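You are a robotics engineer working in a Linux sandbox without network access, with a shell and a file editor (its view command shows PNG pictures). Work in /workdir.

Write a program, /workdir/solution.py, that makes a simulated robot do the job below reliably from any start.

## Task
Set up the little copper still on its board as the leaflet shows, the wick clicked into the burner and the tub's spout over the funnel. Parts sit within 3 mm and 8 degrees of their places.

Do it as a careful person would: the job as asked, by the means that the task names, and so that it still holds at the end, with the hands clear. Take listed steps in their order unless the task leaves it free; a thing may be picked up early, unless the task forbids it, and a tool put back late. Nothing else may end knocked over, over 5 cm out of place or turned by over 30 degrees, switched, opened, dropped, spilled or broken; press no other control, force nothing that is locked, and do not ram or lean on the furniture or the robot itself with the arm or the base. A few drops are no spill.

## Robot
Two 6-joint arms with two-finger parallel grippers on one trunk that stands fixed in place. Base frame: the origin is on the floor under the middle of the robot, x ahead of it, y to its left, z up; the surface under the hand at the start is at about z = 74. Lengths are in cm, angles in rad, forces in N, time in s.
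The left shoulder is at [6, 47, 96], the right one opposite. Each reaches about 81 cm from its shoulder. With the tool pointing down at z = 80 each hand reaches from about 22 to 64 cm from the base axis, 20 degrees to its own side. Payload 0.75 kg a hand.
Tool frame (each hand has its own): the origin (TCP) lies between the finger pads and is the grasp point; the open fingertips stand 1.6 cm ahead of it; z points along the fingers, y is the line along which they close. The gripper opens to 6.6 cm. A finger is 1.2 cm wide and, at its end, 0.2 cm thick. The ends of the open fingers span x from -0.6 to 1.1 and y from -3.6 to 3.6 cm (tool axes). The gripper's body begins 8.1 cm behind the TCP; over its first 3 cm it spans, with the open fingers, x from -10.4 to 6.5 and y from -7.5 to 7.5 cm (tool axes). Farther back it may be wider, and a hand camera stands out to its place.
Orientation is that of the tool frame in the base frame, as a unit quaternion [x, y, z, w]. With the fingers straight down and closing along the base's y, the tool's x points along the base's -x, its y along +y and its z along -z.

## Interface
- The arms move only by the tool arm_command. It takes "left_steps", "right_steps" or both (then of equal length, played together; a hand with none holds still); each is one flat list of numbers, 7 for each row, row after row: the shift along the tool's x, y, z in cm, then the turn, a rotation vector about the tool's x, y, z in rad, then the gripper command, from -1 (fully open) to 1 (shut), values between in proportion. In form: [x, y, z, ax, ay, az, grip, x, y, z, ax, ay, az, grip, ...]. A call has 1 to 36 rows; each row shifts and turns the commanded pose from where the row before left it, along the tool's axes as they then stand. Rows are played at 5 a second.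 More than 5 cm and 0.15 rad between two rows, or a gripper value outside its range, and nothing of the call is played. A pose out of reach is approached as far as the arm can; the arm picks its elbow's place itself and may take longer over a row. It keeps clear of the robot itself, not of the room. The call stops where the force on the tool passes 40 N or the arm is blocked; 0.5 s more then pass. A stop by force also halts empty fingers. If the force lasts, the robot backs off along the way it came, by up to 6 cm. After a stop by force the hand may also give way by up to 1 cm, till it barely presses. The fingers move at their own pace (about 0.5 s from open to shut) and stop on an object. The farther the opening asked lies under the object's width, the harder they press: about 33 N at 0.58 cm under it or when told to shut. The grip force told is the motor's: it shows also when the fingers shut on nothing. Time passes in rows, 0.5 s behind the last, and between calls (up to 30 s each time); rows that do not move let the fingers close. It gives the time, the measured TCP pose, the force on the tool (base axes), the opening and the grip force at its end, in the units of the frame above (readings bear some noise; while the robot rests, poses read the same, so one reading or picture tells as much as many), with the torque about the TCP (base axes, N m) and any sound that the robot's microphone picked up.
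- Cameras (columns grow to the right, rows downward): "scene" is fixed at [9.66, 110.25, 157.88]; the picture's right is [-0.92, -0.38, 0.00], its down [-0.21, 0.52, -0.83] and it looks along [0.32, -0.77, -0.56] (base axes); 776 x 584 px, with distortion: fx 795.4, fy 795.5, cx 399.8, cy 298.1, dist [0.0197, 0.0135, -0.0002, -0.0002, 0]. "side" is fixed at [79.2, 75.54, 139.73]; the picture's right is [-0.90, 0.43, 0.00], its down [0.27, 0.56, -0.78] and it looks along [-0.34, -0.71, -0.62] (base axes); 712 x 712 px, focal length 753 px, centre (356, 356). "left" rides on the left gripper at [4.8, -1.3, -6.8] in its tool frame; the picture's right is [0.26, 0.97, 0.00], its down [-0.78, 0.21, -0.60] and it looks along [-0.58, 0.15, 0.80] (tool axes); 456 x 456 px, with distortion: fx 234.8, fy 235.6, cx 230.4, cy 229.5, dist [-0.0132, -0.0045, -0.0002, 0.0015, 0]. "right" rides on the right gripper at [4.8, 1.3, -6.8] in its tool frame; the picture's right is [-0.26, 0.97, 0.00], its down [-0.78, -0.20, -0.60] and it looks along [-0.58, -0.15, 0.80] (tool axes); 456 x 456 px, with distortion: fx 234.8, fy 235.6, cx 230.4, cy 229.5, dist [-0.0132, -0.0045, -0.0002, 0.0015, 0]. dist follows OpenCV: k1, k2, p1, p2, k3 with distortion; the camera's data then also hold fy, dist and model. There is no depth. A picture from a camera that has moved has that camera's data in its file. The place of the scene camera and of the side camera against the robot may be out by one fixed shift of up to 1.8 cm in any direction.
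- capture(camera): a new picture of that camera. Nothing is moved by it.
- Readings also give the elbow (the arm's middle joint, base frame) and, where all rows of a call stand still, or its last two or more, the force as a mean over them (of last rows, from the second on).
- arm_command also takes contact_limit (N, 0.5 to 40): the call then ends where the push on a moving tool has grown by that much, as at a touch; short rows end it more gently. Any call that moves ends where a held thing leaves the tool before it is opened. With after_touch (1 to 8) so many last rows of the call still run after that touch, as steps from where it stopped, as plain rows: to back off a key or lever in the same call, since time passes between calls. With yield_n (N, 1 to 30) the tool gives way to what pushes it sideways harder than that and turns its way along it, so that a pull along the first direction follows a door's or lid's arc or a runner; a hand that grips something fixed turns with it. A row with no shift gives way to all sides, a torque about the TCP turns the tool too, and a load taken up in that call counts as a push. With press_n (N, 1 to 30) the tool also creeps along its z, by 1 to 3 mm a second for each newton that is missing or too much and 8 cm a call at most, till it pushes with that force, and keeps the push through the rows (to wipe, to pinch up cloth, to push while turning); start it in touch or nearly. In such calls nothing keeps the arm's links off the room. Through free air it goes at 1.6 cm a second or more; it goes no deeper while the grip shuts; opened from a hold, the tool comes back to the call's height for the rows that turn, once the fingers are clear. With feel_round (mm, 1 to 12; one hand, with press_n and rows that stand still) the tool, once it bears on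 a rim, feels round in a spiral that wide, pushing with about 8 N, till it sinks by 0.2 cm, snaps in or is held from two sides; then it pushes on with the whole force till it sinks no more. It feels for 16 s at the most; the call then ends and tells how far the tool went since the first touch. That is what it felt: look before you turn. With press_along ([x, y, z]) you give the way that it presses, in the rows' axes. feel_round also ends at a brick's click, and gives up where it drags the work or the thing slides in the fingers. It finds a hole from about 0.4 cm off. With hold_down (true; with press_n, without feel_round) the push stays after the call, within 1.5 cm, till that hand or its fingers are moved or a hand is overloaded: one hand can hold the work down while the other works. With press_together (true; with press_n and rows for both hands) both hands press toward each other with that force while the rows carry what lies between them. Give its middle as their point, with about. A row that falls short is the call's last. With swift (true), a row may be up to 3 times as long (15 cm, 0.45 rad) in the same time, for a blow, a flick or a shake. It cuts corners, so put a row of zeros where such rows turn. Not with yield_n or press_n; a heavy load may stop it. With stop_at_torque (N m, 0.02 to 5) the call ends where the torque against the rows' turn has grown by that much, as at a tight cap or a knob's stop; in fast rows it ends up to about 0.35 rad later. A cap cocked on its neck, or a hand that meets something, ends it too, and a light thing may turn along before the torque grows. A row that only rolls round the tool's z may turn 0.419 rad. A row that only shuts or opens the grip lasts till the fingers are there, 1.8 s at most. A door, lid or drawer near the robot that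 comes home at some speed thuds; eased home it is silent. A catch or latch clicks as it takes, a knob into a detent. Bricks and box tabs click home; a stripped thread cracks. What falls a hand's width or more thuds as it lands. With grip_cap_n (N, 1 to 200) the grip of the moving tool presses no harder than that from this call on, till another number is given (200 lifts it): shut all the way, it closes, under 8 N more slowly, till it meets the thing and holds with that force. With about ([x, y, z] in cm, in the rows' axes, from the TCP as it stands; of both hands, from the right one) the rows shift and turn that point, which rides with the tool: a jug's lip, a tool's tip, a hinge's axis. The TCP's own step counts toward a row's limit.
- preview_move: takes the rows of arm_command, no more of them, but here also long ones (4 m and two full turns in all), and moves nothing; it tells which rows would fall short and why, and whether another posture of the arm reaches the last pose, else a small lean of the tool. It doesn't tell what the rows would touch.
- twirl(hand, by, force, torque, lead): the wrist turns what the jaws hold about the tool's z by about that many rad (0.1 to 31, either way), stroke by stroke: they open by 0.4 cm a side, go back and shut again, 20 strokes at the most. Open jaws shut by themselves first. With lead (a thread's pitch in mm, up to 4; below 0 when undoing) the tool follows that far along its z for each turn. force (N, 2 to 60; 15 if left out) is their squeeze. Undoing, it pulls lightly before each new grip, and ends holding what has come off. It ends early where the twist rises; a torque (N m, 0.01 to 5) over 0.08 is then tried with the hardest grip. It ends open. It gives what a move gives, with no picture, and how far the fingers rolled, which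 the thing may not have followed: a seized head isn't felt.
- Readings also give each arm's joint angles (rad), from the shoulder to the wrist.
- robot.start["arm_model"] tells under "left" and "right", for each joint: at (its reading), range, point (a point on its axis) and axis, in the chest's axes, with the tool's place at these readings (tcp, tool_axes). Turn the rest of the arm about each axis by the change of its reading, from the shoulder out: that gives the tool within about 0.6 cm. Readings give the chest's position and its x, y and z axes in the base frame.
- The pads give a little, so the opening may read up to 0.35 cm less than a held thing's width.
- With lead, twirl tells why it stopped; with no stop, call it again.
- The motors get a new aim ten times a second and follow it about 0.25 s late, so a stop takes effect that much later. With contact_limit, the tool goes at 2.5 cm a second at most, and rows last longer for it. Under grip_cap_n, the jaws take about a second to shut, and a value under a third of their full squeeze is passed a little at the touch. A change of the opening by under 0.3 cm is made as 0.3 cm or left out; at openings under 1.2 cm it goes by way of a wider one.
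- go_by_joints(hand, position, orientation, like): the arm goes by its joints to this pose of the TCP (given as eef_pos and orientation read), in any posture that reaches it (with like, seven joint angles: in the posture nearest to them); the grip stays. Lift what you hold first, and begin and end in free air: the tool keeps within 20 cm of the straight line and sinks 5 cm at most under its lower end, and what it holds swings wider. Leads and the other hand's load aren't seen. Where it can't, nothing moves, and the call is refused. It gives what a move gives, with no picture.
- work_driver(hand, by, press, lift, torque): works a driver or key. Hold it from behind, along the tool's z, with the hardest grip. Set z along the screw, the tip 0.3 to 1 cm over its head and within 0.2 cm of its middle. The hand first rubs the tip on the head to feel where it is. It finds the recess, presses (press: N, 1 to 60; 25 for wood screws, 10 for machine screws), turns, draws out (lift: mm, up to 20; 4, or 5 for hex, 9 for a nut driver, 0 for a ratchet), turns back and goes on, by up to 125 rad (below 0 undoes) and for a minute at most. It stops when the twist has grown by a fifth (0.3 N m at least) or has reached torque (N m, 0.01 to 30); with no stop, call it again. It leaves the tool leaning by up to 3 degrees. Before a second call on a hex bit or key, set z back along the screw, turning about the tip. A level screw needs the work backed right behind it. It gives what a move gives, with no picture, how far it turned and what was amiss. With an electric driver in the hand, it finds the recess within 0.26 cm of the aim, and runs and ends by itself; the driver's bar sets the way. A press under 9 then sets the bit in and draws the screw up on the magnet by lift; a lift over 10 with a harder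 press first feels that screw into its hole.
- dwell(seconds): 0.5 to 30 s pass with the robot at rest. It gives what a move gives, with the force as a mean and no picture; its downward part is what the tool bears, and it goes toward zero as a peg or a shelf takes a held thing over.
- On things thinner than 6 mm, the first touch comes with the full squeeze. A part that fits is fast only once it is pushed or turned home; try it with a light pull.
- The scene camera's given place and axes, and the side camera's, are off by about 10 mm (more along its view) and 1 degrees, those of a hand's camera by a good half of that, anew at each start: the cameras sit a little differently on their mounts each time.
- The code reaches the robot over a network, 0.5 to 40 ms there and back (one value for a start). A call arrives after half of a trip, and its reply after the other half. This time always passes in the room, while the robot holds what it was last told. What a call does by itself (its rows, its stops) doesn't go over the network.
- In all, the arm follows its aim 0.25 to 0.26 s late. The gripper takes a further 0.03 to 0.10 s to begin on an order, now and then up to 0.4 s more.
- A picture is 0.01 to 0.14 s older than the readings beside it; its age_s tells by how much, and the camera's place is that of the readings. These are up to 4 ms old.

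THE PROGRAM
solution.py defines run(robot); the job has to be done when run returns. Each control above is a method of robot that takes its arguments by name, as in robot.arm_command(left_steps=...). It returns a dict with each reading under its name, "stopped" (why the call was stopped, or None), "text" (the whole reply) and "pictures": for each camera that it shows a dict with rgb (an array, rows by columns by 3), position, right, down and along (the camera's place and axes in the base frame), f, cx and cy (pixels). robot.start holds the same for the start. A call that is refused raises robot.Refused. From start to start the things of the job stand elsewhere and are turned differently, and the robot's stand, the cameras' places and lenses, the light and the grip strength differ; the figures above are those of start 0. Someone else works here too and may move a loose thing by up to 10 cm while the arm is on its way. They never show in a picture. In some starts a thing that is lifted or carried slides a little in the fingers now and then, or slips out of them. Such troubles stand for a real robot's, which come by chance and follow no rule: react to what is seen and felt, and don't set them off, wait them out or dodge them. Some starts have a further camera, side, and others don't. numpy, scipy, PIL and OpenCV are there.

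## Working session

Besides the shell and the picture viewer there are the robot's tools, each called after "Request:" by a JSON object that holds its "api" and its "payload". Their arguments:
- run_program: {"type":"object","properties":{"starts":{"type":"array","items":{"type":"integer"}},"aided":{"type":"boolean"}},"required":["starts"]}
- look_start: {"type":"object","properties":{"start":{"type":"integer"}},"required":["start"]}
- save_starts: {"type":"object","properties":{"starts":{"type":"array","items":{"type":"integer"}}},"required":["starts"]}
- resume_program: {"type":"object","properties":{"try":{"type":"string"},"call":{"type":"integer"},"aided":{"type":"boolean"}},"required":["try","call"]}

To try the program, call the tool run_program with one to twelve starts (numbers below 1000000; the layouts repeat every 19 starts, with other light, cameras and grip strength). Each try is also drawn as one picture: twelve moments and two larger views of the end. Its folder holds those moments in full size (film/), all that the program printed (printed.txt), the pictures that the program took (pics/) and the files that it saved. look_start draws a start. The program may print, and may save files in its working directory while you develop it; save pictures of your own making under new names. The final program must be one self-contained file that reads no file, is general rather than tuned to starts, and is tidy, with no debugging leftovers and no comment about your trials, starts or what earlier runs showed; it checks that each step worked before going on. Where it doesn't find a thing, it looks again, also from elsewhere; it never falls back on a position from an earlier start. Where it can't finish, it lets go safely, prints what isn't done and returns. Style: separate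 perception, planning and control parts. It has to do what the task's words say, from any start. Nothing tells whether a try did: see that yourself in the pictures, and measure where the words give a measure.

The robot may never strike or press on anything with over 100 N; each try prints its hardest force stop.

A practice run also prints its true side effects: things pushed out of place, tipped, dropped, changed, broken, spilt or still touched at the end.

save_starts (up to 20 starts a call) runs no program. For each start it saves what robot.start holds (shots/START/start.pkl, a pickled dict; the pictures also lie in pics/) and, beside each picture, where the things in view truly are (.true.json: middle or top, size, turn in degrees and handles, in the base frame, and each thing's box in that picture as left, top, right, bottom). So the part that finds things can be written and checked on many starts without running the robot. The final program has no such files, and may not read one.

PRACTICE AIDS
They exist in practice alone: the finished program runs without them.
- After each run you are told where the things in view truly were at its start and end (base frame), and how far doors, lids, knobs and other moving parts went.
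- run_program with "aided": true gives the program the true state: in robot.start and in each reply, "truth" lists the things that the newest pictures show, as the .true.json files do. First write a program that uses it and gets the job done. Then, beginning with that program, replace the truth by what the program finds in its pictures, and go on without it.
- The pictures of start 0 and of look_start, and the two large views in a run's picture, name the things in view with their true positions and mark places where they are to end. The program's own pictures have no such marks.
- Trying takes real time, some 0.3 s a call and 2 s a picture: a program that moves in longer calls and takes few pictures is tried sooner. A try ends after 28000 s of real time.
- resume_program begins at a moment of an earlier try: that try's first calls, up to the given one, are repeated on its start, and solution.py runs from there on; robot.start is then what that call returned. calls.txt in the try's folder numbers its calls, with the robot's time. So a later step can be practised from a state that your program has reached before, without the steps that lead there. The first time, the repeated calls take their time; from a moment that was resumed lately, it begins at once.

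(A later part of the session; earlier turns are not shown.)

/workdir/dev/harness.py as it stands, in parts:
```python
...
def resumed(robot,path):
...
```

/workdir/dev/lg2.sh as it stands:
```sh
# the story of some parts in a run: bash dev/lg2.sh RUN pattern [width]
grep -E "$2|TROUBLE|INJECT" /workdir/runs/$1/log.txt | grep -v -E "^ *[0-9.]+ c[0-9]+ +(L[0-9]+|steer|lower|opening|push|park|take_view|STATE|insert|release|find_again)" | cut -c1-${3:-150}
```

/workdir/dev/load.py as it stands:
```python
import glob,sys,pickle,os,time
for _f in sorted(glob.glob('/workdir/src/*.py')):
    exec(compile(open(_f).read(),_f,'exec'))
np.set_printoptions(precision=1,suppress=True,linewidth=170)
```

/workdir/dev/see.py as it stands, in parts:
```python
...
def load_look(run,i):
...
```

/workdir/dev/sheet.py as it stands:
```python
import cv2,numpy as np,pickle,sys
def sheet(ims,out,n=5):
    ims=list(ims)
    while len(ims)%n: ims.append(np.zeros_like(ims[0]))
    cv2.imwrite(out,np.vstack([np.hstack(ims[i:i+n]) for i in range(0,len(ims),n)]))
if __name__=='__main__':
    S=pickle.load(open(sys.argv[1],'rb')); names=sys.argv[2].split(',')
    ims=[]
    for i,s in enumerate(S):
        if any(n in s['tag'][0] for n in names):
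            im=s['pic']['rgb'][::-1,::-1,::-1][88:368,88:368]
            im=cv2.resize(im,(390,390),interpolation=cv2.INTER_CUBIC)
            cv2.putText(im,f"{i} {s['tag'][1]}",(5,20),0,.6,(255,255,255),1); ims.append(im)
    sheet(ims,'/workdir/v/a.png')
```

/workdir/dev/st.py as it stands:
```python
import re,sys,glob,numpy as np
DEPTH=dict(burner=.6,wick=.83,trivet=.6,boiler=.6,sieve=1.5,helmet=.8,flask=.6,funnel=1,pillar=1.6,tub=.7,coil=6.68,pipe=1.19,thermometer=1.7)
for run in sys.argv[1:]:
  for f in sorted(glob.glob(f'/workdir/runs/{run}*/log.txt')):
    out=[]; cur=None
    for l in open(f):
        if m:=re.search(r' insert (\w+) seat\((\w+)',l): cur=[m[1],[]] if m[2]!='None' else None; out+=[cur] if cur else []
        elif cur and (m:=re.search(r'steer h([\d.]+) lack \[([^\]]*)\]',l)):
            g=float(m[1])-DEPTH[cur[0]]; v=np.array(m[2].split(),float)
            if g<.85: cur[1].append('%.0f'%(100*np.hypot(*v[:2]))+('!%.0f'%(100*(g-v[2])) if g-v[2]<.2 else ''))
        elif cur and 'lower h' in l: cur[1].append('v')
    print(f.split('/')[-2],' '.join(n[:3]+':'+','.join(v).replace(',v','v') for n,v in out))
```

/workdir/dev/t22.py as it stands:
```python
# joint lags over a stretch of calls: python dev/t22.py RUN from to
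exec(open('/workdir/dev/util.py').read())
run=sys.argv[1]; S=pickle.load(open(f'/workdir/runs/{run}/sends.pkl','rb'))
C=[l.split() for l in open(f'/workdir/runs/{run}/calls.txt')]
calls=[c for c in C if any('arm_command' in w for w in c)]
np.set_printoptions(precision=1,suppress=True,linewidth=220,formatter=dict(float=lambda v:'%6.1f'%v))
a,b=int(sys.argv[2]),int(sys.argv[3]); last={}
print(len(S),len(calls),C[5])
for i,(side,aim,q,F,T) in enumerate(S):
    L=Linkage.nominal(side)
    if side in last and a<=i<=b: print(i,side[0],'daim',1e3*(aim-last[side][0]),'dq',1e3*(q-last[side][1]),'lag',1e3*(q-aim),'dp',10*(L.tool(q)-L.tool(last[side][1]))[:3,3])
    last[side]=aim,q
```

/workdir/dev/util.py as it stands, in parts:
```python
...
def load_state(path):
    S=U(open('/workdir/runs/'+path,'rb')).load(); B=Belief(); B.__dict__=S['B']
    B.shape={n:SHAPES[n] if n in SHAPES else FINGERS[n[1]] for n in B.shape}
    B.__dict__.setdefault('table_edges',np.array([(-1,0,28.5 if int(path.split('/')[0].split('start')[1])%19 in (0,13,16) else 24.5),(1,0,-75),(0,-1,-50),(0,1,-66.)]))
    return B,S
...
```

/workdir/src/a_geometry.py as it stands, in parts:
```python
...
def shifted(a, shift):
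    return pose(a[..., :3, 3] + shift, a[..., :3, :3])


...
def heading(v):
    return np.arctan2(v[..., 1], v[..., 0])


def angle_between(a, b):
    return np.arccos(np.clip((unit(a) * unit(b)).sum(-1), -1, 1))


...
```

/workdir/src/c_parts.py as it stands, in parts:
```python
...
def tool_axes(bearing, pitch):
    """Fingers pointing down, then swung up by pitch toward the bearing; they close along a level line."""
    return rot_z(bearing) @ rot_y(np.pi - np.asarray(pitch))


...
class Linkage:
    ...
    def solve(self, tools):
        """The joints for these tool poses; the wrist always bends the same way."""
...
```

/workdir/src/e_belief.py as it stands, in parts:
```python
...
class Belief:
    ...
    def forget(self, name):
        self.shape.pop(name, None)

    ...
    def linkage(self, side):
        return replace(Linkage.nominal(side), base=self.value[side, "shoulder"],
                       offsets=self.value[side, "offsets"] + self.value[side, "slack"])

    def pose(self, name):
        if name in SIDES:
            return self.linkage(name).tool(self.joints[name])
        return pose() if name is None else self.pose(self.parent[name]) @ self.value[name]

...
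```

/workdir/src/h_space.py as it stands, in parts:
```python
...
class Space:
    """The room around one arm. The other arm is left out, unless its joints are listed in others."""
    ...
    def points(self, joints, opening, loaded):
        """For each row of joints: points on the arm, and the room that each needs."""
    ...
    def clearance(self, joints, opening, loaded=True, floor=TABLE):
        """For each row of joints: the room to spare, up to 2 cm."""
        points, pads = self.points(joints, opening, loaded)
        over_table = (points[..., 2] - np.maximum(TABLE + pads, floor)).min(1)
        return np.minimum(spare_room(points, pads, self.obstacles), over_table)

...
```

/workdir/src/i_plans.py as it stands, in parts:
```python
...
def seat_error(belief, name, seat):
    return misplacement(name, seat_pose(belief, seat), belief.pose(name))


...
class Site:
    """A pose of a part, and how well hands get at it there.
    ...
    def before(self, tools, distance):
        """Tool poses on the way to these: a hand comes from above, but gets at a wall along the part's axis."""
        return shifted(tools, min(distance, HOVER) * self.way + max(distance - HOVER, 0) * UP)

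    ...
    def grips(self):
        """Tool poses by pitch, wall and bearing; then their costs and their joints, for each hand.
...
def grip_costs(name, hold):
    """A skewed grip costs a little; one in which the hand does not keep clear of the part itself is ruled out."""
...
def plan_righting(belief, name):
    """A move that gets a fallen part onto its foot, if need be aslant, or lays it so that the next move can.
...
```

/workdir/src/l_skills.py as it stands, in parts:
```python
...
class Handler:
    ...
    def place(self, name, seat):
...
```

```bash
cd /workdir && python dev/t22.py 045_start247 346 366; echo; head -406 runs/045_start250/calls.txt | grep -c arm_command
```

```text
572 572 ['6', '9.5', 's', 'arm_command']
346 l daim [ 449.3  735.5 -254.7  151.4 -853.7 -704.2] dq [ 442.3  719.9 -249.2  135.3 -833.9 -689.9] lag [   7.6    7.8    8.3  -17.6    5.2   20.7] dp [ 106.1 -270.3 -139.8]
347 r daim [   3.5   39.8  116.2    1.2 -139.2   -5.3] dq [   7.3   31.1  117.0   -5.3 -143.4    2.9] lag [   0.0    7.3    0.3   -8.0   11.7   11.1] dp [  -4.1   -0.1  -52.6]
348 r daim [   2.1   30.7  -17.1   -0.7  -13.7    1.6] dq [  -1.4   36.5  -26.7    8.5   -7.5   -9.6] lag [  -3.5   13.1   -9.3    1.2   17.9   -0.0] dp [   3.0    3.2  -12.8]
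349 r daim [  -0.3   -4.0    7.6    0.5   -3.6   -0.8] dq [  -0.9    3.1   -6.3   -0.8    2.1   -0.6] lag [  -4.1   20.2  -23.2   -0.1   23.6    0.2] dp [   1.1    0.1    0.2]
350 r daim [   0.7   -5.5   10.8   -0.2   -5.3    0.5] dq [   3.8   -2.9   23.7    0.1  -13.6    1.4] lag [  -1.0   22.8  -10.3    0.2   15.3    1.1] dp [  -4.0   -0.5   -6.0]
351 r daim [  -2.7   11.4  -21.8    1.4   10.5   -2.8] dq [  -5.8    6.0  -24.9    2.1    7.8   -7.3] lag [  -4.1   17.5  -13.5    0.8   12.5   -3.4] dp [   5.4    0.4    5.0]
352 r daim [   2.8   -5.5   26.4   -0.6  -21.0    1.8] dq [  -0.8   -0.9   36.6   -0.8  -27.7   -0.5] lag [  -7.6   22.1   -3.3    0.6    5.9   -5.7] dp [  -2.4   -3.6  -11.0]
353 r daim [  -0.4   17.5  -37.4  -13.8   28.5   11.2] dq [   2.0    9.2  -30.3   -9.7   23.1    8.3] lag [  -5.2   13.8    3.8    4.8    0.5   -8.6] dp [   1.7    2.0    3.3]
354 r daim [   3.5    1.5  -11.1   -6.9    4.7    5.5] dq [   5.5    2.8  -20.1  -11.5   10.4    6.1] lag [  -3.2   15.1   -5.3    0.2    6.1   -8.0] dp [   0.5    3.5    5.0]
355 r daim [   2.9  -10.3   24.9   -1.5  -14.7    3.1] dq [   2.9   -1.4   27.9   -1.8  -16.5    3.7] lag [  -3.1   24.0   -2.3   -0.1    4.3   -7.3] dp [  -3.9   -1.6   -8.4]
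356 r daim [   0.5   13.1  -31.5   -7.9   28.8    0.6] dq [   3.4    6.1  -41.5   -8.5   37.4    4.1] lag [  -0.3   17.0  -12.2   -0.8   12.9   -3.8] dp [   1.3    3.1    8.4]
357 r daim [  -1.4   -4.2   12.9    1.5   -8.6   -2.5] dq [  -3.8    1.8   11.0    3.3   -9.9   -3.9] lag [  -2.6   23.1  -14.1    1.1   11.7   -5.1] dp [   0.7   -2.3   -4.5]
358 r daim [   1.8    0.7   -1.4   -1.4    0.6    2.6] dq [   1.5   -0.3    9.0    0.4   -0.7    1.3] lag [  -2.9   22.1   -3.7    2.9   10.3   -6.4] dp [  -2.2   -0.7   -3.3]
359 r daim [  -0.5    8.6  -23.1   -2.9   28.1   -0.1] dq [  -1.8    1.5  -13.2   -1.6   14.7   -2.5] lag [  -4.2   15.0    6.2    4.1   -3.1   -8.8] dp [   1.3   -0.6    2.6]
360 r daim [   0.4   20.9  -10.8    0.0  -10.1    0.1] dq [   0.8   20.0   -8.1    1.4    0.1   -0.9] lag [  -3.8   14.2    8.9    5.5    7.1   -9.8] dp [  -0.7    0.3  -10.2]
361 r daim [  -0.0   13.0   11.0    1.0  -24.0   -1.4] dq [   0.9    5.4    4.2   -0.7  -21.6    1.3] lag [  -2.9    6.5    2.1    3.8    9.5   -7.1] dp [   1.2    1.7   -3.1]
362 r daim [   0.2   -3.2   21.5    0.6  -18.3   -0.8] dq [  -0.1    1.2   15.7    1.4  -16.8   -2.7] lag [  -3.2   10.9   -3.8    4.6   11.0   -9.1] dp [  -0.9   -0.8   -5.2]
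363 r daim [   0.0    0.0    0.0    0.0    0.0    0.0] dq [  -0.3    1.4   -2.3    0.3   -4.0    1.5] lag [  -3.6   12.3   -6.1    4.9    7.0   -7.6] dp [   0.9    0.6    0.4]
364 r daim [  -2.8  -74.3  -50.3   -2.9   65.7    3.5] dq [   1.1  -27.3  -43.8   -6.8   67.1    4.5] lag [   0.3   59.2    0.5    1.1    8.4   -6.6] dp [   1.4    1.6   28.6]
365 r daim [   0.0  -39.5 -148.1   -7.1  191.4    7.4] dq [  -0.5  -43.4 -141.2   -0.7  185.6    3.4] lag [  -0.2   55.3    7.4    7.5    2.6  -10.6] dp [  -0.3    0.3   66.6]
366 r daim [-397.0 -299.1  519.0   23.5   36.0  -24.1] dq [-391.0 -307.5  507.9   17.1   33.6  -12.3] lag [   5.7   46.8   -3.7    1.1    0.2    1.1] dp [  46.4 -253.9   -4.6]

222
```

```bash
cd /workdir && python - <<'F'
exec(open('/workdir/dev/see.py').read().split("if __name__")[0])
for i in range(270,291):
    B0,B,pics,w,T=load_look('045_start250',i)
    print(i,w[0],seat_error(B,'helmet',SEATS['helmet'])*[1,1,1,57,57,57],seat_error(B,'boiler',SEATS['boiler'])*[1,1,1,57,57,57],B.parent['helmet'])
F
cat src/f_tracker.py
```

```text
270 pipe [ 0.06  0.02 -0.   -0.29 -0.13 -0.  ] [ 0.01 -0.02  0.    0.05  0.09  0.  ] boiler
271 pipe [ 0.06  0.01 -0.   -0.28 -0.14 -0.  ] [ 0.01 -0.01  0.    0.05  0.09  0.  ] boiler
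272 pipe [ 0.06 -0.   -0.   -0.31 -0.16 -0.  ] [ 0.01 -0.01  0.    0.04  0.09  0.  ] boiler
273 pipe [ 0.05 -0.01 -0.   -0.3  -0.15 -0.  ] [ 0.01 -0.01  0.    0.04  0.1   0.  ] boiler
274 thermometer [ 0.05 -0.01 -0.   -0.3  -0.15 -0.  ] [ 0.01 -0.01  0.    0.04  0.1   0.  ] boiler
275 thermometer [ 0.05 -0.01 -0.   -0.3  -0.15 -0.  ] [ 0.01 -0.01  0.    0.04  0.1   0.  ] boiler
276 thermometer [ 0.05 -0.01 -0.   -0.3  -0.15 -0.  ] [ 0.01 -0.01  0.    0.04  0.1   0.  ] boiler
277 thermometer [ 0.05 -0.01 -0.   -0.3  -0.15 -0.  ] [ 0.01 -0.01  0.    0.04  0.1   0.  ] boiler
278 thermometer [ 0.05 -0.01 -0.   -0.3  -0.15 -0.  ] [ 0.01 -0.01  0.    0.04  0.1   0.  ] boiler
279 thermometer [ 0.05 -0.01 -0.   -0.3  -0.15 -0.  ] [ 0.01 -0.01  0.    0.04  0.1   0.  ] boiler
280 pipe [ 0.05 -0.01 -0.   -0.28 -0.15 -0.  ] [ 0.01 -0.01  0.    0.04  0.09  0.  ] boiler
281 thermometer [ 0.05 -0.01 -0.   -0.29 -0.16 -0.  ] [ 0.01 -0.01  0.    0.04  0.09  0.  ] boiler
282 thermometer [ 0.05 -0.01 -0.   -0.27 -0.16 -0.  ] [ 0.01 -0.01  0.    0.04  0.09  0.  ] boiler
283 thermometer [ 0.05 -0.01 -0.   -0.26 -0.16 -0.  ] [ 0.01 -0.01  0.    0.05  0.09  0.  ] boiler
284 thermometer [ 0.05 -0.01 -0.   -0.25 -0.15 -0.  ] [ 0.01 -0.01  0.    0.05  0.09  0.  ] boiler
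285 thermometer [ 0.05 -0.01 -0.   -0.26 -0.13 -0.  ] [ 0.01 -0.01  0.    0.04  0.09  0.  ] boiler
286 thermometer [ 0.05 -0.01 -0.   -0.27 -0.11 -0.  ] [ 0.01 -0.01  0.    0.04  0.09  0.  ] boiler
287 thermometer [ 0.04 -0.01 -0.   -0.28 -0.09 -0.  ] [ 0.01 -0.01  0.    0.04  0.09  0.  ] boiler
288 thermometer [ 0.04 -0.01 -0.   -0.28 -0.08 -0.  ] [ 0.02 -0.01  0.    0.04  0.09  0.  ] boiler
289 boiler [ 0.04 -0.02 -0.   -0.27 -0.08 -0.  ] [ 0.02 -0.01  0.    0.04  0.09  0.  ] boiler
290 boiler [-0.12  0.2   0.06 -5.52 -2.45 -0.02] [ 0.01 -0.01  0.    0.05  0.09  0.  ] boiler


class Fit:
    """Lays the edges of some bodies onto a picture's, as far as the belief's doubts allow.

    scores tells how well each body that shows fits, with the tub's spout as an entry of its own,
    and counts tells on how many points that rests.
    """

    NOISE = np.array([0.015, 0.015, 0.015, 0.002, 0.002, 0.002, 0.3])
    FEWEST = 12

    def __init__(self, belief, picture, names):
        self.belief, self.picture = belief, picture
        camera = (picture.side, "camera")
        self.view = belief.pose(camera)
        self.bodies = {name: body for name, body in belief.bodies().items() if name != (picture.side, "palm")}
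        self.names, self.scores, self.counts = list(names), {}, {}
        self.outline = self._outline(np.zeros(7 * len(names)))
        if len(self.outline.pixels) < self.FEWEST:
            return
        self.slopes = np.vstack([np.pad(belief.relative(name, camera), ((0, 1), (0, 0))) for name in names])
        self.noise = np.diag(np.tile(self.NOISE ** 2, len(names)))
        self.spread = self.slopes @ belief.cov @ self.slopes.T + self.noise
        self.steps = self._search()
        for blur in (2.2, 1.4, 0.9):
            self._refine(blur)
        points = {name: (self.outline.body == index) & self.outline.contour for index, name in enumerate(names)}
        if "tub" in points:
            points["spout"] = points["tub"] & (self.outline.solid > 0)
        for name, own in points.items():
            if own.sum() >= (8 if name == "spout" else self.FEWEST):
                self.scores[name], self.counts[name] = self.weight[own].mean() / 0.8, own.sum()

    def _outline(self, steps):
        moved = {name: (self.bodies[name][0], nudged(self.bodies[name][1], step[:6]))
                 for name, step in zip(self.names, steps.reshape(-1, 7))}
        return Outline(self.picture, self.view, {**self.bodies, **moved}, self.names)

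    def _search(self):
        """Tries many likely steps, then ever finer changes of the best ones."""
        outline, dice = self.outline, np.random.default_rng(0)
        values, vectors = np.linalg.eigh(self.spread)
        root = vectors * np.sqrt(np.maximum(values, 0))
        _, sizes, axes = np.linalg.svd(outline.rates @ root / np.sqrt(len(outline.rates)), full_matrices=False)
        if sizes[0] < 1.0:
            return np.zeros(len(root))
        root, sizes = root @ axes[sizes > 0.5].T, sizes[sizes > 0.5]
        some = dice.permutation(len(outline.pixels))[:250]
        moves = (outline.moves[some] @ root).reshape(-1, len(sizes)).T
        trials = 1.3 * dice.normal(size=(2000, len(sizes)))
        for radius in np.geomspace(np.clip(sizes[0] / 3, 1.5, 6), 0.8, 7):
            pixels = outline.pixels[some] + (trials @ moves).reshape(len(trials), -1, 2)
            nearness = self.picture.edge_nearness(pixels, outline.normals[some], radius).mean(1)
            best = trials[np.argsort(0.5 * (trials ** 2).sum(1) - 70 * nearness)[:50]]
            trials = np.repeat(best, 12, axis=0)
            trials = np.r_[best, trials + np.minimum(0.7 * radius / sizes, 0.6) * dice.normal(size=trials.shape)]
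        return root @ best[0]

    def _refine(self, blur):
        self.outline = self._outline(self.steps)
        where, worth = self.outline.candidates(round(2.5 * blur + 1))
        drawn = self.outline.rates @ (self.steps * np.tile([1, 1, 1, 1, 1, 1, 0], len(self.names)))
        for _ in range(4):
            target, self.weight = soft_match(where, worth, self.outline.rates @ self.steps - drawn, blur)
            self.target = target + drawn
            weights, pull = self._information(self.weight / blur ** 2)
            self.steps = self.spread @ np.linalg.solve(np.eye(len(pull)) + weights @ self.spread, pull)

    def _information(self, weight):
        weighted = self.outline.rates.T * weight
        return weighted @ self.outline.rates, weighted @ self.target

    def commit(self, least=0.6):
        """Teaches the belief what the bodies show that fit well enough."""
        good = [index for index, name in enumerate(self.names) if self.scores.get(name, 0) >= least]
        if good:
            self.belief.learn(self.slopes, self.noise, *self._information(self.weight * np.isin(self.outline.body, good)))


SURE = 0.7
JOLT = np.array([1, 1, 1, 0.25, 0.25, 0.25])


def jolt(belief, name, size):
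    """Allows for a thing having moved by about size; what it rests on keeps it from sinking."""
    slant, freedom = abs(belief.pose(name)[2, 2]), np.ones(6)
    if belief.parent[name] in SHAPES:
        freedom = (1, 1, 0.15, 0.5, 0.5, 1)
    elif belief.parent[name] is None and not 0.04 < slant < 0.998:
        freedom = (1, 1, 0, 0, 0, 0.4 if slant > 0.5 else 2)
    belief.shake(name, size * JOLT * freedom)


def fit_in_turn(belief, pictures, names):
    """Teaches the belief what each of the pictures shows of a group of things."""
    fits = []
    for picture in pictures:
        fits.append(Fit(belief, picture, names))
        fits[-1].commit(SURE)
    return fits


def agreement(fits, name):
    """A thing's mean score over the pictures that show it, the tub's with its spout's; 1 if none does."""
    shown = [(fit.scores[key], min(fit.counts[key], 80)) for fit in fits
             for key in [name] + ["spout"] * (name == "tub") if key in fit.scores]
    return np.average(np.array(shown)[:, 0], weights=np.array(shown)[:, 1]) if shown else 1.0


def track(belief, pictures, watched):
    """Follows the things near the cameras, group by group; returns the best score of each that shows.

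    The watched things come last, and are also sought farther from where they are believed to be.
    """
    groups, scores = {}, {}
    for name in belief.things():
        if name != "leaflet" and any(np.linalg.norm(belief.pose(name)[:3, 3] - picture.told[:3, 3]) < 42 for picture in pictures):
            groups.setdefault(belief.root(name), []).append(name)
    for names in sorted(groups.values(), key=lambda names: (any(name in watched for name in names), -len(names))):
        best = fit_in_turn(belief.branch(), pictures, names)
        for name, size in product([name for name in names if name in watched], (0.25, 0.9)):
            to_beat = max(agreement(best, name) + 0.07 + 0.05 * size, SURE)
            if to_beat < 0.96:
                trial = belief.branch()
                jolt(trial, name, size)
                fits = fit_in_turn(trial, [fit.picture for fit in sorted(best, key=lambda fit: -fit.counts.get(name, 0))], names)
                if agreement(fits, name) > to_beat and any(name in fit.scores for fit in fits):
                    best = fits
        belief.adopt(best[0].belief)
        for fit in best:
            scores.update({name: max(score, scores.get(name, 0)) for name, score in fit.scores.items()})
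    return scores


def calibrate(belief, pictures):
    """Learns from the fingers in a hand's pictures how its camera sits; returns how well they fit in the end."""
    camera, fingers = (pictures[0].side, "camera"), [(pictures[0].side, sign) for sign in FINGERS]

    def attempt(shift):
        trial, marks = belief.branch(), []
        trial.value[camera] = shifted(belief.value[camera], shift)
        for picture in pictures:
            trial.recall(picture)
            fit = Fit(trial, picture, fingers)
            marks.append(min(fit.scores.get(finger, 0) for finger in fingers))
            if marks[-1] > SURE:
                fit.commit()
        return np.mean(marks), trial

    best = (0.0, belief)
    for shift in sorted(grid(*[np.linspace(-1.5, 1.5, 5)] * 3), key=np.linalg.norm)[:117]:
        best = max(best, attempt(shift), key=lambda pair: pair[0])
        if best[0] > 0.9:
            break
    again = attempt(best[1].value[camera][:3, 3] - belief.value[camera][:3, 3])
    mark, trial = again if again[0] > best[0] - 0.02 else best
    belief.adopt(trial)
    return mark
```

```bash
cd /workdir && ls runs/043_start2/state_* runs/042_start222/state_* | head -30; cat > solution.py <<'F'
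exec(open('/workdir/dev/harness.py').read())
@guarded
def run(robot):
    job=resumed(robot,'043_start2/state_49.pkl'); job.MOST_TROUBLES=8; job.MOST_STEPS=9
    job.run()
F
bash dev/lg2.sh 043_start2 "thermometer" | head -12; bash dev/lg2.sh 042_start222 "thermometer" | head
```

```text
runs/042_start222/state_121.pkl
runs/042_start222/state_165.pkl
runs/042_start222/state_187.pkl
runs/042_start222/state_236.pkl
runs/042_start222/state_24.pkl
runs/042_start222/state_291.pkl
runs/042_start222/state_357.pkl
runs/042_start222/state_42.pkl
runs/042_start222/state_422.pkl
runs/042_start222/state_468.pkl
runs/042_start222/state_525.pkl
runs/042_start222/state_591.pkl
runs/042_start222/state_648.pkl
runs/042_start222/state_716.pkl
runs/042_start222/state_773.pkl
runs/042_start222/state_778.pkl
runs/042_start222/state_782.pkl
runs/042_start222/state_786.pkl
runs/042_start222/state_790.pkl
runs/042_start222/state_794.pkl
runs/042_start222/state_798.pkl
runs/042_start222/state_90.pkl
runs/043_start2/state_136.pkl
runs/043_start2/state_189.pkl
runs/043_start2/state_209.pkl
runs/043_start2/state_24.pkl
runs/043_start2/state_275.pkl
runs/043_start2/state_276.pkl
runs/043_start2/state_343.pkl
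runs/043_start2/state_393.pkl
  32.4 c24  found ['thermometer', 'sieve', 'funnel'] 10 {'thermometer': (0.89, [59.7, 0.8, 74.0], 0, -90), 'sieve': (1.08, [39.0, 54.6, 74.0], 0, 0), 
  72.9 c29  pick thermometer col(left [59.21  1.2  77.73] lean44 b-40 rise10.5)
  95.0 c41   INJECT thermometer
  98.5 c43   TROUBLE in pick injected slip of the thermometer
  98.5 c43  give_up thermometer
 106.2 c49   found ['thermometer'] 2 {'thermometer': (0.73, [62.3, 2.2, 74.2], 54, 25)} 9.1s
 576.0 c533   INJECT funnel
 577.9 c535   TROUBLE in pick injected slip of the funnel
 826.6 c796   INJECT pipe
 828.9 c798   TROUBLE in pick injected slip of the pipe
 934.1 c863   found ['thermometer'] 2 {'thermometer': (0.71, [62.5, 1.8, 74.1], 53, 26)} 3.2s
 939.2 c867   found ['thermometer'] 2 {'thermometer': (0.93, [62.1, 2.2, 74.2], 53, 25)} 2.9s
  35.3 c24  found ['thermometer', 'sieve', 'funnel'] 10 {'thermometer': (0.86, [67.1, 12.2, 74.0], 0, -167), 'sieve': (1.08, [60.3, 39.1, 74.0], 0, -1
  96.3 c36  pick thermometer col(left [66.67 12.48 77.8 ] lean36 b-27 rise10.5)
 115.8 c42   TROUBLE in pick the thermometer is not where it was believed to be
 127.2 c49   found ['thermometer'] 2 {'thermometer': (0.93, [63.1, 19.2, 77.4], 179, -35)} 8.5s
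 814.9 c778   found ['thermometer'] 2 {'thermometer': (0.91, [63.2, 19.2, 77.4], 178, -73)} 10.0s
 830.2 c782   found ['thermometer'] 2 {'thermometer': (0.94, [63.2, 19.3, 77.5], 178, -70)} 10.8s
 863.9 c786   found ['thermometer'] 2 {'thermometer': (0.9, [63.2, 19.2, 77.5], 178, -70)} 9.2s
 897.6 c790   found ['thermometer'] 2 {'thermometer': (0.95, [63.3, 19.2, 77.5], 178, -63)} 9.8s
 931.2 c794   found ['thermometer'] 2 {'thermometer': (0.9, [63.2, 19.3, 77.5], 178, -70)} 9.9s
 965.9 c798   found ['thermometer'] 2 {'thermometer': (0.88, [63.5, 19.1, 77.3], 177, -32)} 10.5s
```

Request:
{"api": "resume_program", "payload": {"try": "043_start2", "call": 49, "aided": true}}

```text
start 2: the program ran to its end; ended at 106 s after 0 calls; force stops 0; side effects: none; picture: runs/046_start2/film.png
truly, at the start (base frame, cm): still board middle [47.5, 4.9, 75.5], turned -89.0 degrees; spirit burner middle [53.6, 25.4, 75.3], turned -166.0 degrees; iron trivet middle [41.8, 28.8, 77.1], turned -163.0 degrees; copper boiler middle [63.1, 39.5, 78.4], turned 45.0 degrees; mash sieve middle [39.0, 54.2, 75.6], turned -135.0 degrees; copper helmet middle [44.2, 41.7, 77.3], turned 51.0 degrees; oak pillar middle [58.7, -27.5, 78.3], turned -18.0 degrees; cooling tub middle [56.3, -17.1, 77.9], turned -168.0 degrees; copper coil middle [39.1, -40.0, 78.2], turned 157.0 degrees; swan neck pipe middle [30.8, -4.1, 79.5], turned -90.0 degrees; dial thermometer middle [59.4, 0.7, 75.7], turned 30.0 degrees; blue flask middle [34.0, -27.4, 76.8], turned -66.0 degrees; small funnel middle [37.8, -17.7, 75.5], turned -22.0 degrees; wick plug middle [57.8, 17.7, 75.0], turned 45.0 degrees; pipe holder middle [30.8, -1.1, 76.5], turned -90.0 degrees
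truly, at the end (base frame, cm): still board middle [47.5, 4.9, 75.5], turned -89.0 degrees; spirit burner middle [53.6, 25.4, 75.3], turned -166.0 degrees; iron trivet middle [41.8, 28.8, 77.1], turned -163.0 degrees; copper boiler middle [63.1, 39.5, 78.4], turned 45.0 degrees; mash sieve middle [39.0, 54.2, 75.6], turned -135.0 degrees; copper helmet middle [44.2, 41.7, 77.3], turned 51.0 degrees; oak pillar middle [58.7, -27.5, 78.3], turned -18.0 degrees; cooling tub middle [56.3, -17.1, 77.9], turned -168.0 degrees; copper coil middle [39.1, -40.0, 78.2], turned 157.0 degrees; swan neck pipe middle [30.8, -4.1, 79.5], turned -90.0 degrees; dial thermometer middle [63.5, 2.7, 75.2], turned -21.0 degrees; blue flask middle [34.0, -27.4, 76.8], turned -66.0 degrees; small funnel middle [37.8, -17.7, 75.5], turned -22.0 degrees; wick plug middle [57.8, 17.7, 75.0], turned 45.0 degrees; leaflet middle [76.3, 4.5, 87.3], turned -84.0 degrees; pipe holder middle [30.8, -1.1, 76.5], turned -90.0 degrees
st):
  File "<string>", line 93, in run
  File "solution.py", line 4, in run
    job=resumed(robot,'043_start2/state_49.pkl'); job.MOST_TROUBLES=8; job.MOST_STEPS=9
  File "<string>", line 79, in resumed
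FileNotFoundError: [Errno 2] No such file or directory: '/workdir/runs/043_start2/state_49.pkl'
```

```bash
cd /workdir && ls runs/043_start2/ | grep -E "state_[0-9]{2}\.pkl"; sed -i 's/state_49/state_43/' solution.py
```

```text
state_24.pkl
state_43.pkl
state_98.pkl
```

Request:
{"api": "resume_program", "payload": {"try": "043_start2", "call": 43, "aided": true}}

```text
start 2: the program ran to its end; ended at 428 s after 285 calls; force stops 0; side effects: none; picture: runs/047_start2/film.png
truly, at the start (base frame, cm): still board middle [47.5, 4.9, 75.5], turned -89.0 degrees; spirit burner middle [53.6, 25.4, 75.3], turned -166.0 degrees; iron trivet middle [41.8, 28.8, 77.1], turned -163.0 degrees; copper boiler middle [63.1, 39.5, 78.4], turned 45.0 degrees; mash sieve middle [39.0, 54.2, 75.6], turned -135.0 degrees; copper helmet middle [44.2, 41.7, 77.3], turned 51.0 degrees; oak pillar middle [58.7, -27.5, 78.3], turned -18.0 degrees; cooling tub middle [56.3, -17.1, 77.9], turned -168.0 degrees; copper coil middle [39.1, -40.0, 78.2], turned 157.0 degrees; swan neck pipe middle [30.8, -4.1, 79.5], turned -90.0 degrees; dial thermometer middle [59.4, 0.7, 75.7], turned 30.0 degrees; blue flask middle [34.0, -27.4, 76.8], turned -66.0 degrees; small funnel middle [37.8, -17.7, 75.5], turned -22.0 degrees; wick plug middle [57.8, 17.7, 75.0], turned 45.0 degrees; pipe holder middle [30.8, -1.1, 76.5], turned -90.0 degrees
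truly, at the end (base frame, cm): still board middle [47.5, 4.9, 75.5], turned -89.0 degrees; spirit burner middle [47.5, 12.9, 76.7], turned 108.0 degrees; iron trivet middle [47.4, 12.9, 78.5], turned -110.0 degrees; copper boiler middle [47.4, 12.8, 85.4], turned 5.0 degrees; mash sieve middle [39.0, 54.2, 75.6], turned -135.0 degrees; copper helmet middle [44.2, 41.7, 77.3], turned 51.0 degrees; oak pillar middle [58.7, -27.5, 78.3], turned -18.0 degrees; cooling tub middle [56.3, -17.1, 77.9], turned -168.0 degrees; copper coil middle [39.1, -40.0, 78.2], turned 157.0 degrees; swan neck pipe middle [30.8, -4.1, 79.5], turned -90.0 degrees; dial thermometer middle [63.5, 2.7, 75.2], turned -21.0 degrees; blue flask middle [34.0, -27.4, 76.8], turned -66.0 degrees; small funnel middle [37.8, -17.7, 75.5], turned -22.0 degrees; wick plug middle [47.5, 12.9, 78.4], turned 31.0 degrees
Not done: sieve, helmet, flask, funnel, pillar, tub, coil, pipe, thermometer
```

```bash
cd /workdir; head -22 runs/047_start2/log.txt | cut -c1-170; cat dev/t13.py; cat > dev/t23.py <<'F'
exec(open('/workdir/dev/util.py').read())
import glob
run=sys.argv[1]; n=sys.argv[2]
st=sorted(glob.glob(f'/workdir/runs/{run}/state_*.pkl'),key=lambda f:int(f.split('_')[-1][:-4]))[int(sys.argv[3])]
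B,S=load_state(run+'/'+st.split('/')[-1]); print(st,B.pose(n)[:3,3],B.pose(n)[:3,2])
for hold in (HOLDS[n],ANYHOW[n]):
    s=Site(B,n,B.pose(n),hold=hold); print(s.grips[1].reshape(2,-1).min(1),np.isfinite(s.grips[1]).sum())
t=time.time(); m=plan_righting(B,n); print(m and (m.column.side,m.seat.base,m.seat.place[:3,3],m.seat.place[:3,2]),time.time()-t)
F
python dev/t23.py 047_start2 thermometer 1
```

```text
   0.0 c43  STATE 43 ['burner']
   0.0 c43  give_up thermometer
  99.7 c44  opening 1.20 -> 1.19
 102.0 c45  find_again thermometer
 102.0 c45   park right
 102.0 c45   take_view left [59.41  0.88 75.65] ['thermometer']
 104.5 c47   park right
 104.5 c47   take_view left [59.41  0.88 75.65] ['thermometer']
 107.8 c49   found ['thermometer'] 2 {'thermometer': (0.74, [62.2, 2.1, 74.2], 54, 26)} 4.8s
 107.8 c49  pick burner col(left [53.72 25.68 76.59] lean19 b-11 rise10.5)
 122.9 c51   L1 l burner=84 moved [-0.14 -0.   -0.  ] | boa89 boi94 the85 wic94 w6.61
 124.5 c53   L2 l burner=89 moved [ 0.01 -0.02 -0.  ] | boa90 boi91 wic90 w6.61
 125.7 c55   L3 l burner=90 moved [0.01 0.01 0.  ] | boa93 boi84 w6.61
 127.9 c58   L4 l burner=91 moved [-0.01 -0.01  0.  ] | boa88 boi80 w6.61
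 129.4 c60   L5 l burner=91 moved [0.01 0.   0.  ] | boa93 boi68 w6.61
 131.0 c61   opening 0.00 -> 4.51
 133.6 c63   L6 l burner=92 inhand [-0.03  0.05  0.  ] | boa97 boi88 wic87 w4.51
 135.2 c64  place burner seat(board )
 140.3 c65   take_view right
 145.8 c68   L7 rl board=91 moved [ 0.   -0.03  0.  ] | hol93 boi92 tri88 bur93 fla97 the90 fun93 wic88 w4.51
 145.8 c70   L8 rl burner=93 inhand [ 0.01  0.01 -0.07] | hol92 boa93 boi90 tri88 fla97 the90 fun93 wic89 w4.51
 145.8 c70   insert burner seat(board ) ['right', 'left'] [0.   0.03 0.  ]
# topple scenarios: python dev/t13.py part seed n k0 k1 : the part topples at its first pick; the planner has to get it home
import os; os.environ['OMP_NUM_THREADS']='1'
exec(open('/workdir/dev/t7.py').read().split('if __name__')[0])
def rest_after(name,g):
    a=angle_between(g[:3,2],UP)/DEG
    if 8<a<25 and name in ROCKS_UPRIGHT: return pose((*g[:2,3],TABLE),rot_z(heading(g[:3,0])))
    return g
def first_pick(k,name):
    B,T=world(k); todo=list(SEATS)
    while todo[0]!=name:
        if plan_clearing(B,[name]): break
        B.add_thing(todo[0],seat_pose(B,SEATS[todo[0]])); todo.pop(0)
    return B,T,todo
def scenario(k,name,rest,rng):
    B,T,todo=first_pick(k,name)
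    for _ in range(200):
        r=rng.uniform(0,3) if rng.random()<.55 else rng.uniform(3,10); a=rng.uniform(0,6.3)
        p=pose((*(T[name][:2,3]+(r+_/20)*np.array([np.cos(a),np.sin(a)])),0),rot_z(rng.uniform(0,6.3)))@rest
        if name=='pipe':
            s=-np.sign(rest[1,2]*-1); H=T['holder']; p=pose((0,0,0),rot_z(heading(T['pipe'][:3,0])+rng.uniform(-.5,.5)))@rest
            p=shifted(p,np.r_[T['pipe'][:2,3]+rng.normal(size=2)*(1+_/50),0]+p[:3,2]*(1,1,0)*rng.uniform(0,3))
        pts=apply(p,part_points(name))
        if pts[:,0].min()>(26 if name!="pipe" else 21) and spare_room(pts[None],np.full(len(pts),.1),Space(B,'left',skip=[name]).obstacles)[0]>0: break
    B.add_thing(name,p); return B,todo
def play(B,todo,name):
    line=''
    for step in range(30):
        if todo[0]!=name:
            m=plan_clearing(B,[name])
            if m is None: B.add_thing(todo[0],seat_pose(B,SEATS[todo[0]])); todo.pop(0); continue
        else:
            try: m=plan_move(B,todo)
            except Trouble: return line+'X'
        n=m.name; h=m.column.side; g=seat_pose(B,m.seat); B.joints[h]=m.column.postures(B)[-1]; B.hand_over(n,h)
        try: plan_drop(B,n,m.column.site.hold,m.seat)
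        except Trouble: line+='!'
        if m.seat is SEATS[name]: return line+'G'
        a=angle_between(g[:3,2],UP)/DEG; line+='o' if n!=name else 's' if a<8 else 't' if a<25 else 'l' if a<150 else 'u'
        B.add_thing(n,rest_after(n,g))
        if len(line)>6: return line+'X'
if __name__=='__main__':
  name=sys.argv[1]
  for rest in resting_poses(name):
    tilt=int(angle_between(rest[:3,2],UP)/DEG)
    if tilt<5 or (len(sys.argv)>3 and str(tilt) not in sys.argv[3:]): continue
    out=[]; t0=time.time()
    for k in range(19):
        B,todo=scenario(k,name,rest,np.random.default_rng([int(sys.argv[2]),k,tilt])); xy=B.pose(name)[:2,3]
        r=play(B,todo,name); out.append(r if r[-1]=='G' else '%s(%d:%d,%d)'%(r,k,*xy))
    print(name,tilt,'fail',sum('X' in o for o in out),' '.join(out),'%.0fs'%(time.time()-t0),flush=True)
/workdir/runs/047_start2/state_108.pkl [62.37  2.16 74.19] [0.72 0.37 0.58]
[inf inf] 0
[inf inf] 0
None 1.8774120807647705
```

```bash
cd /workdir && cat > dev/t24.py <<'F'
exec(open('/workdir/dev/util.py').read())
B,S=load_state('047_start2/state_108.pkl'); n='thermometer'; B.forget('burner')
s=Site(B,n,B.pose(n),hold=ANYHOW[n]); tools=s.grips[0].reshape(-1,4,4); own=np.isfinite(grip_costs(n,s.hold)).ravel()
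print(len(tools),own.sum(),s.rise)
for side in SIDES:
    sp=Space(B,side,skip=[n]); lv=[sp.linkage.solve(s.before(tools,d)) for d in (0,s.rise/2,s.rise)]
    room=sp.linkage.room(np.array(lv)).min(0); ok=(room>.03)&(tools[:,2,2]<-.3)&(np.abs(tools[:,2,1])<.55)
    print(side,'fair',ok.sum(),(ok&own).sum()); ok&=own
    if not ok.any(): continue
    c=[sp.clearance(j[ok],s.opening) for j in lv]+[Space(B,side).clearance(sp.linkage.solve(s.before(tools[ok],g)),s.opening) for g in (1.2,2.5,4.5)]
    c=np.array(c).T; pts,pads=sp.points(lv[0][ok],s.opening,False); tab=(pts[...,2]-TABLE-pads).min(1)
    for i in np.argsort(-c.min(1))[:12]: print(c[i],'table %.2f'%tab[i],'lean %.0f roll %.2f'%(angle_between(-tools[ok][i,:3,2],UP)/DEG,tools[ok][i,2,1]),tools[ok][i,:3,3])
F
python dev/t24.py
```

```text
8640 8640 10.314939736097571
left fair 2 2
[-0.76  1.61  2.   -0.21  0.39  1.31] table 0.11 lean 53 roll 0.27 [63.58  3.34 76.55]
[-1.98  1.63  2.   -0.82 -0.5   1.23] table -1.98 lean 53 roll -0.27 [63.52  3.58 76.27]
right fair 0 0
```

```bash
cd /workdir && cat >> dev/t24.py <<'F'
L=B.linkage('left'); print(L.base[:3,3],L.offsets)
for lean in range(30,76,5):
    t=pose((63.3,3,76.3),tool_axes(heading(np.array([57.3,-44])),lean*DEG))
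    print(lean,L.solve(t),L.solve(shifted(t,10*UP)))
F
python dev/t24.py | tail -11
```

```text
[ 5.67 47.5  95.82] [ 0.    0.   -0.   -0.   -0.03 -0.  ]
30 [0.65 1.41 0.2  0.   1.04 0.  ] [0.65 1.25 0.2  0.   1.2  0.  ]
35 [ 0.65  1.43  0.2  -0.    0.93  0.  ] [0.65 1.26 0.2  0.   1.1  0.  ]
40 [ 0.65  1.32  0.45 -0.    0.7   0.01] [ 0.65  1.17  0.41 -0.    0.89  0.  ]
45 [ 0.65  1.23  0.67 -0.    0.48  0.01] [ 0.65  1.06  0.68 -0.    0.65  0.01]
50 [ 0.65  1.19  0.8  -0.01  0.31  0.01] [ 0.65  1.01  0.83 -0.    0.46  0.01]
55 [ 0.65  1.18  0.89 -0.02  0.15  0.02] [ 0.65  0.97  0.94 -0.01  0.3   0.01]
60 [ 0.65  1.17  0.95 -3.05  0.05  3.05] [ 0.65  0.96  1.02 -0.02  0.14  0.02]
65 [ 0.65  1.18  1.   -3.12  0.19  3.13] [ 0.65  0.96  1.08 -3.06  0.06  3.06]
70 [ 0.65  1.2   1.02 -3.13  0.32  3.13] [ 0.65  0.96  1.13 -3.12  0.2   3.13]
75 [ 0.65  1.22  1.03 -3.13  0.45  3.14] [ 0.65  0.98  1.16 -3.13  0.33  3.13]
```

```bash
cd /workdir && sed -i 's#043_start2/state_43#042_start222/state_42#; s/MOST_STEPS=9/MOST_STEPS=6/' solution.py; cat solution.py
```

```text
exec(open('/workdir/dev/harness.py').read())
@guarded
def run(robot):
    job=resumed(robot,'042_start222/state_42.pkl'); job.MOST_TROUBLES=8; job.MOST_STEPS=6
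    job.run()
```

Request:
{"api": "resume_program", "payload": {"try": "042_start222", "call": 42, "aided": true}}

```text
start 222: the program ran to its end; ended at 407 s after 244 calls; force stops 0; side effects: none; picture: runs/048_start222/film.png
truly, at the start (base frame, cm): still board middle [49.7, 6.0, 75.5], turned -93.0 degrees; spirit burner middle [35.0, 39.4, 75.3], turned -124.0 degrees; iron trivet middle [45.0, 31.9, 77.1], turned -13.0 degrees; copper boiler middle [58.0, 29.3, 78.4], turned -4.0 degrees; mash sieve middle [59.9, 39.0, 75.6], turned -95.0 degrees; copper helmet middle [68.3, 45.3, 77.3], turned 96.0 degrees; oak pillar middle [62.1, -32.9, 78.3], turned 90.0 degrees; cooling tub middle [58.3, -18.9, 77.9], turned -5.0 degrees; copper coil middle [36.2, -33.8, 78.2], turned -142.0 degrees; swan neck pipe middle [33.5, 7.0, 79.5], turned -91.0 degrees; dial thermometer middle [66.8, 12.3, 75.7], turned 166.0 degrees; blue flask middle [39.5, -21.7, 76.8], turned -1.0 degrees; small funnel middle [47.0, -36.0, 75.5], turned -65.0 degrees; wick plug middle [35.7, 31.6, 75.0], turned -94.0 degrees; pipe holder middle [33.6, 10.1, 76.5], turned -91.0 degrees
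truly, at the end (base frame, cm): still board middle [49.7, 6.0, 75.5], turned -93.0 degrees; spirit burner middle [50.0, 14.0, 76.7], turned 73.0 degrees; iron trivet middle [45.0, 31.9, 77.1], turned -13.0 degrees; copper boiler middle [58.0, 29.3, 78.4], turned -4.0 degrees; mash sieve middle [59.9, 39.0, 75.6], turned -95.0 degrees; copper helmet middle [68.3, 45.3, 77.3], turned 96.0 degrees; oak pillar middle [62.1, -32.9, 78.3], turned 90.0 degrees; cooling tub middle [58.3, -18.9, 77.9], turned -5.0 degrees; copper coil middle [36.2, -33.8, 78.2], turned -142.0 degrees; swan neck pipe middle [33.5, 7.0, 79.5], turned -91.0 degrees; dial thermometer middle [54.2, 52.3, 75.1], turned 22.0 degrees; blue flask middle [39.5, -21.7, 76.8], turned -1.0 degrees; small funnel middle [47.0, -36.0, 75.5], turned -65.0 degrees; wick plug middle [50.1, 14.0, 78.5], turned 130.0 degrees; pipe holder middle [33.6, 10.1, 76.5], turned -91.0 degrees
Not done: wick, trivet, boiler, sieve, helmet, flask, funnel, pillar, tub, coil, pipe, thermometer
```

```bash
cd /workdir && grep -v -E " (L[0-9]+|steer|lower|push|park|take_view) " runs/048_start222/log.txt | cut -c1-170 | head -50
```

```text
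   0.0 c42  STATE 42 ['burner']
 117.9 c43  find_again thermometer
 127.3 c48   found ['thermometer'] 2 {'thermometer': (0.91, [63.1, 19.2, 77.4], 179, 139)} 4.6s
 127.3 c48  pick thermometer col(left [62.32 18.94 75.74] lean34 b-158 rise10.5)
 157.5 c60   opening 0.00 -> 3.63
 161.8 c63  place thermometer seat(None [58.   54.   75.86])
 171.1 c66   insert thermometer seat(None [58.   54.   75.86]) ['left'] [0.   0.03 0.  ]
 180.2 c78   release thermometer seat(None [58.   54.   75.86]) ['left'] <<run_path>.Site object at 0x7f266d51fec0>
 182.3 c79    opening 5.00 -> 5.04
 187.2 c83    settle thermometer [-0.09  0.08 -0.46 -1.03  0.38  0.17]
 187.2 c83  STATE 83 ['burner']
 187.2 c83  pick thermometer col(left [59.01 56.55 76.96] lean2 b69 rise10.5)
 203.8 c100   opening 0.00 -> 3.61
 207.8 c103  place thermometer seat(None [54.   54.   74.15])
 214.3 c105   insert thermometer seat(None [54.   54.   74.15]) ['left'] [0.   0.03 0.  ]
 226.6 c120   release thermometer seat(None [54.   54.   74.15]) ['left'] <<run_path>.Site object at 0x7f266d51ede0>
 229.1 c121    opening 5.00 -> 5.01
 233.6 c125    settle thermometer [-0.13  0.12 -0.18 -1.93 -0.75 -1.06]
 233.6 c125  STATE 125 ['burner']
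 233.6 c125  pick burner col(left [34.8  39.16 76.59] lean19 b70 rise10.5)
 248.9 c136   opening 0.00 -> 4.44
 252.5 c139  place burner seat(board )
 265.4 c145   insert burner seat(board ) ['right', 'left'] [0.   0.03 0.  ]
 278.3 c162   release burner seat(board ) ['right', 'left'] <<run_path>.Site object at 0x7f266d51ef00>
 279.7 c163    opening 5.80 -> 5.84
 284.1 c169    settle burner [ 0.07 -0.04 -0.01 -0.13 -0.06 -0.  ]
 284.1 c169  STATE 169 ['burner']
 284.1 c169  settle burner [ 0.07 -0.04 -0.   -0.   -0.   -0.  ]
 284.1 c169  STATE 169 ['wick']
 284.1 c169  pick wick col(left [35.71 31.59 76.23] lean14 b85 rise10.5)
 309.1 c187   opening 0.00 -> 1.84
 312.8 c190  place wick seat(None [46. 54. 75.])
 317.2 c192   insert wick seat(None [46. 54. 75.]) ['left'] [0.   0.03 0.  ]
 323.9 c202   release wick seat(None [46. 54. 75.]) ['left'] <<run_path>.Site object at 0x7f266d629b50>
 326.3 c203    opening 3.20 -> 3.24
 330.7 c207    settle wick [ 0.02  0.78  0.1  -0.44 -2.51  0.19]
 330.7 c207  STATE 207 ['wick']
 330.7 c207  pick wick col(left [48.24 52.81 75.99] lean30 b-9 rise10.5)
 340.4 c218   opening 0.00 -> 1.82
 344.4 c221  place wick seat(burner )
 350.8 c227   insert wick seat(burner ) ['right', 'left'] [ 0.03 -0.   -0.  ]
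 390.4 c277   release wick seat(burner ) ['right', 'left'] <<run_path>.Site object at 0x7f266d6299a0>
 391.8 c278    opening 3.20 -> 3.22
 396.1 c284    settle wick [-0.01  0.03 -0.07  0.6   0.5   0.  ]
 406.8 c286  END real 451 cpu 53
```

```bash
cd /workdir && awk '/place wick seat\(burner/,/END/' runs/048_start222/log.txt | cut -c1-150; python dev/st.py 044
```

```text
 344.4 c221  place wick seat(burner )
 350.0 c222   take_view right
 350.8 c225   L66 rl burner=94 moved [ 0.02  0.03 -0.01] | hol96 pip97 boi90 tub95 spo91 tri82 hel88 fla95 wic84 boa94 w1.82
 350.8 c227   L67 rl wick=88 inhand [0.05 0.03 0.05] | hol96 pip97 boa94 bur90 boi90 tub94 spo91 tri82 hel80 fla93 w1.82
 350.8 c227   insert wick seat(burner ) ['right', 'left'] [ 0.03 -0.   -0.  ]
 352.7 c230    L68 rl wick=85 inhand [0.   0.01 0.  ] | hol96 pip98 boa91 bur94 boi87 tub95 spo95 tri82 fla98 w1.82
 352.7 c230    steer h3.33 lack [ 0.08 -0.12  0.19] tilt [-0.   0.5  0. ] doubt 0.03  F [-10.   4.   3.]
 356.3 c235    L69 rl wick=87 inhand [0. 0. 0.] | hol97 pip99 boa90 bur93 boi83 tub92 spo89 tri82 fla96 w1.82
 356.3 c235    steer h2.13 lack [-0.08  0.05  0.13] tilt [-0.2  0.8  0. ] doubt 0.02  F [ 4. -0.  3.]
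 362.3 c242    L70 rl wick=85 inhand [-0.   -0.    0.01] | hol97 pip99 boa90 bur94 boi87 tub93 spo87 tri81 fla96 w1.82
 362.3 c242    steer h1.63 lack [ 0.05 -0.04  0.18] tilt [-0.3  0.6  0. ] doubt 0.02  F [ 3. -1.  1.]
 368.3 c249    L71 rl wick=86 inhand [ 0.01 -0.01 -0.01] | hol96 pip99 boa90 bur96 boi86 tub94 spo89 tri83 fla98 w1.82
 368.3 c249    steer h1.45 lack [0.14 0.04 0.13] tilt [-0.4  0.4 -0. ] doubt 0.02  F [ 4. -1.  2.]
 374.4 c256    L72 rl wick=87 inhand [ 0.01 -0.01 -0.01] | hol97 pip97 boa90 bur96 boi86 tub94 spo90 tri82 fla97 w1.82
 374.4 c256    steer h1.32 lack [-0.07  0.    0.08] tilt [-0.4  0.5 -0. ] doubt 0.02  F [ 4. -1.  2.]
 381.4 c264    L73 rl wick=86 inhand [-0. -0. -0.] | hol97 pip100 boa90 bur95 boi87 tub94 spo91 tri84 fla96 w1.82
 381.4 c264    steer h1.63 lack [-0.11  0.08  0.03] tilt [-0.6  0.7 -0. ] doubt 0.02  F [ 3. -0.  2.]
 387.4 c271    L74 rl wick=86 inhand [ 0. -0. -0.] | hol96 pip99 boa90 bur95 boi86 tub94 spo91 tri83 fla98 w1.82
 387.4 c271    steer h1.60 lack [-0.07  0.15  0.06] tilt [-0.7  0.5 -0. ] doubt 0.02  F [ 5. -2.  2.]
 389.1 c274    L75 rl wick=87 inhand [ 0.01 -0.   -0.  ] | hol97 pip99 boa89 bur95 boi84 tub94 spo89 tri82 fla95 w1.82
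 389.1 c274    lower h0.35 lack [ 0.06  0.12 -0.29] tilt [-0.7  0.8 -0. ] doubt 0.03  F [2. 1. 3.]
 390.4 c277    L76 rl wick=87 inhand [ 0.03  0.01 -0.01] | hol97 pip99 boa89 bur93 boi84 tub92 spo84 tri82 fla98 w1.82
 390.4 c277    lower h0.35 lack [ 0.06 -0.06  0.12] tilt [-1.7  0.6 -0. ] doubt 0.04  F [-0. -0.  2.]
 390.4 c277   release wick seat(burner ) ['right', 'left'] <<run_path>.Site object at 0x7f266d6299a0>
 391.8 c278    opening 3.20 -> 3.22
 391.8 c280    L77 rl wick=91 moved [ 0.05 -0.03 -0.17] | hol97 pip97 tub100 tri84 fla96 boa90 bur92 w3.22
 394.6 c283    L78 rl wick=86 moved [-0.01 -0.05  0.01] | hol95 pip99 boi84 tub96 spo92 tri82 fla97 boa90 bur89 w3.22
 396.1 c284    settle wick [-0.01  0.03 -0.07  0.6   0.5   0.  ]
 396.1 c284  park left
 401.9 c285  park right
 406.8 c286  park left
 406.8 c286  park right
 406.8 c286  END real 451 cpu 53
044_start236 bur:2v wic:3v tri:6,4v boi:5v sie:4vv hel:13,26,4vv fla:23,2v fun:17,16,8,3vv pil:5vv tub:5v coi:8!-10,22!12,7,4!3vvvvv pip:19,4vv the:4vv
044_start239 bur:1v wic:5,10,2vv tri:2v boi:4v sie:4vvv hel:8,4vv fla:1v fun:6,9,4vv pil:13,4vv tub:6,22!-1,16!-3,16,21!-68v coi:7,21!-1,6vvvvv pip:8,4vv the:9,11!12,4vv
044_start243 bur:3v wic:4vv tri:7,9,3v boi:7,2v sie:1vv hel:8,13,11,5vv fla:5v fun:9,10,4vv pil:2vvv tub:10,6,2vv coi:22,14,4vvvvv pip:6,2vv the:1vv
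044_start244 bur:5v wic:5vv tri:16,12,11,4v boi:2v sie:4vv hel:11,12!12,4vv fla:4v fun:1vv
```

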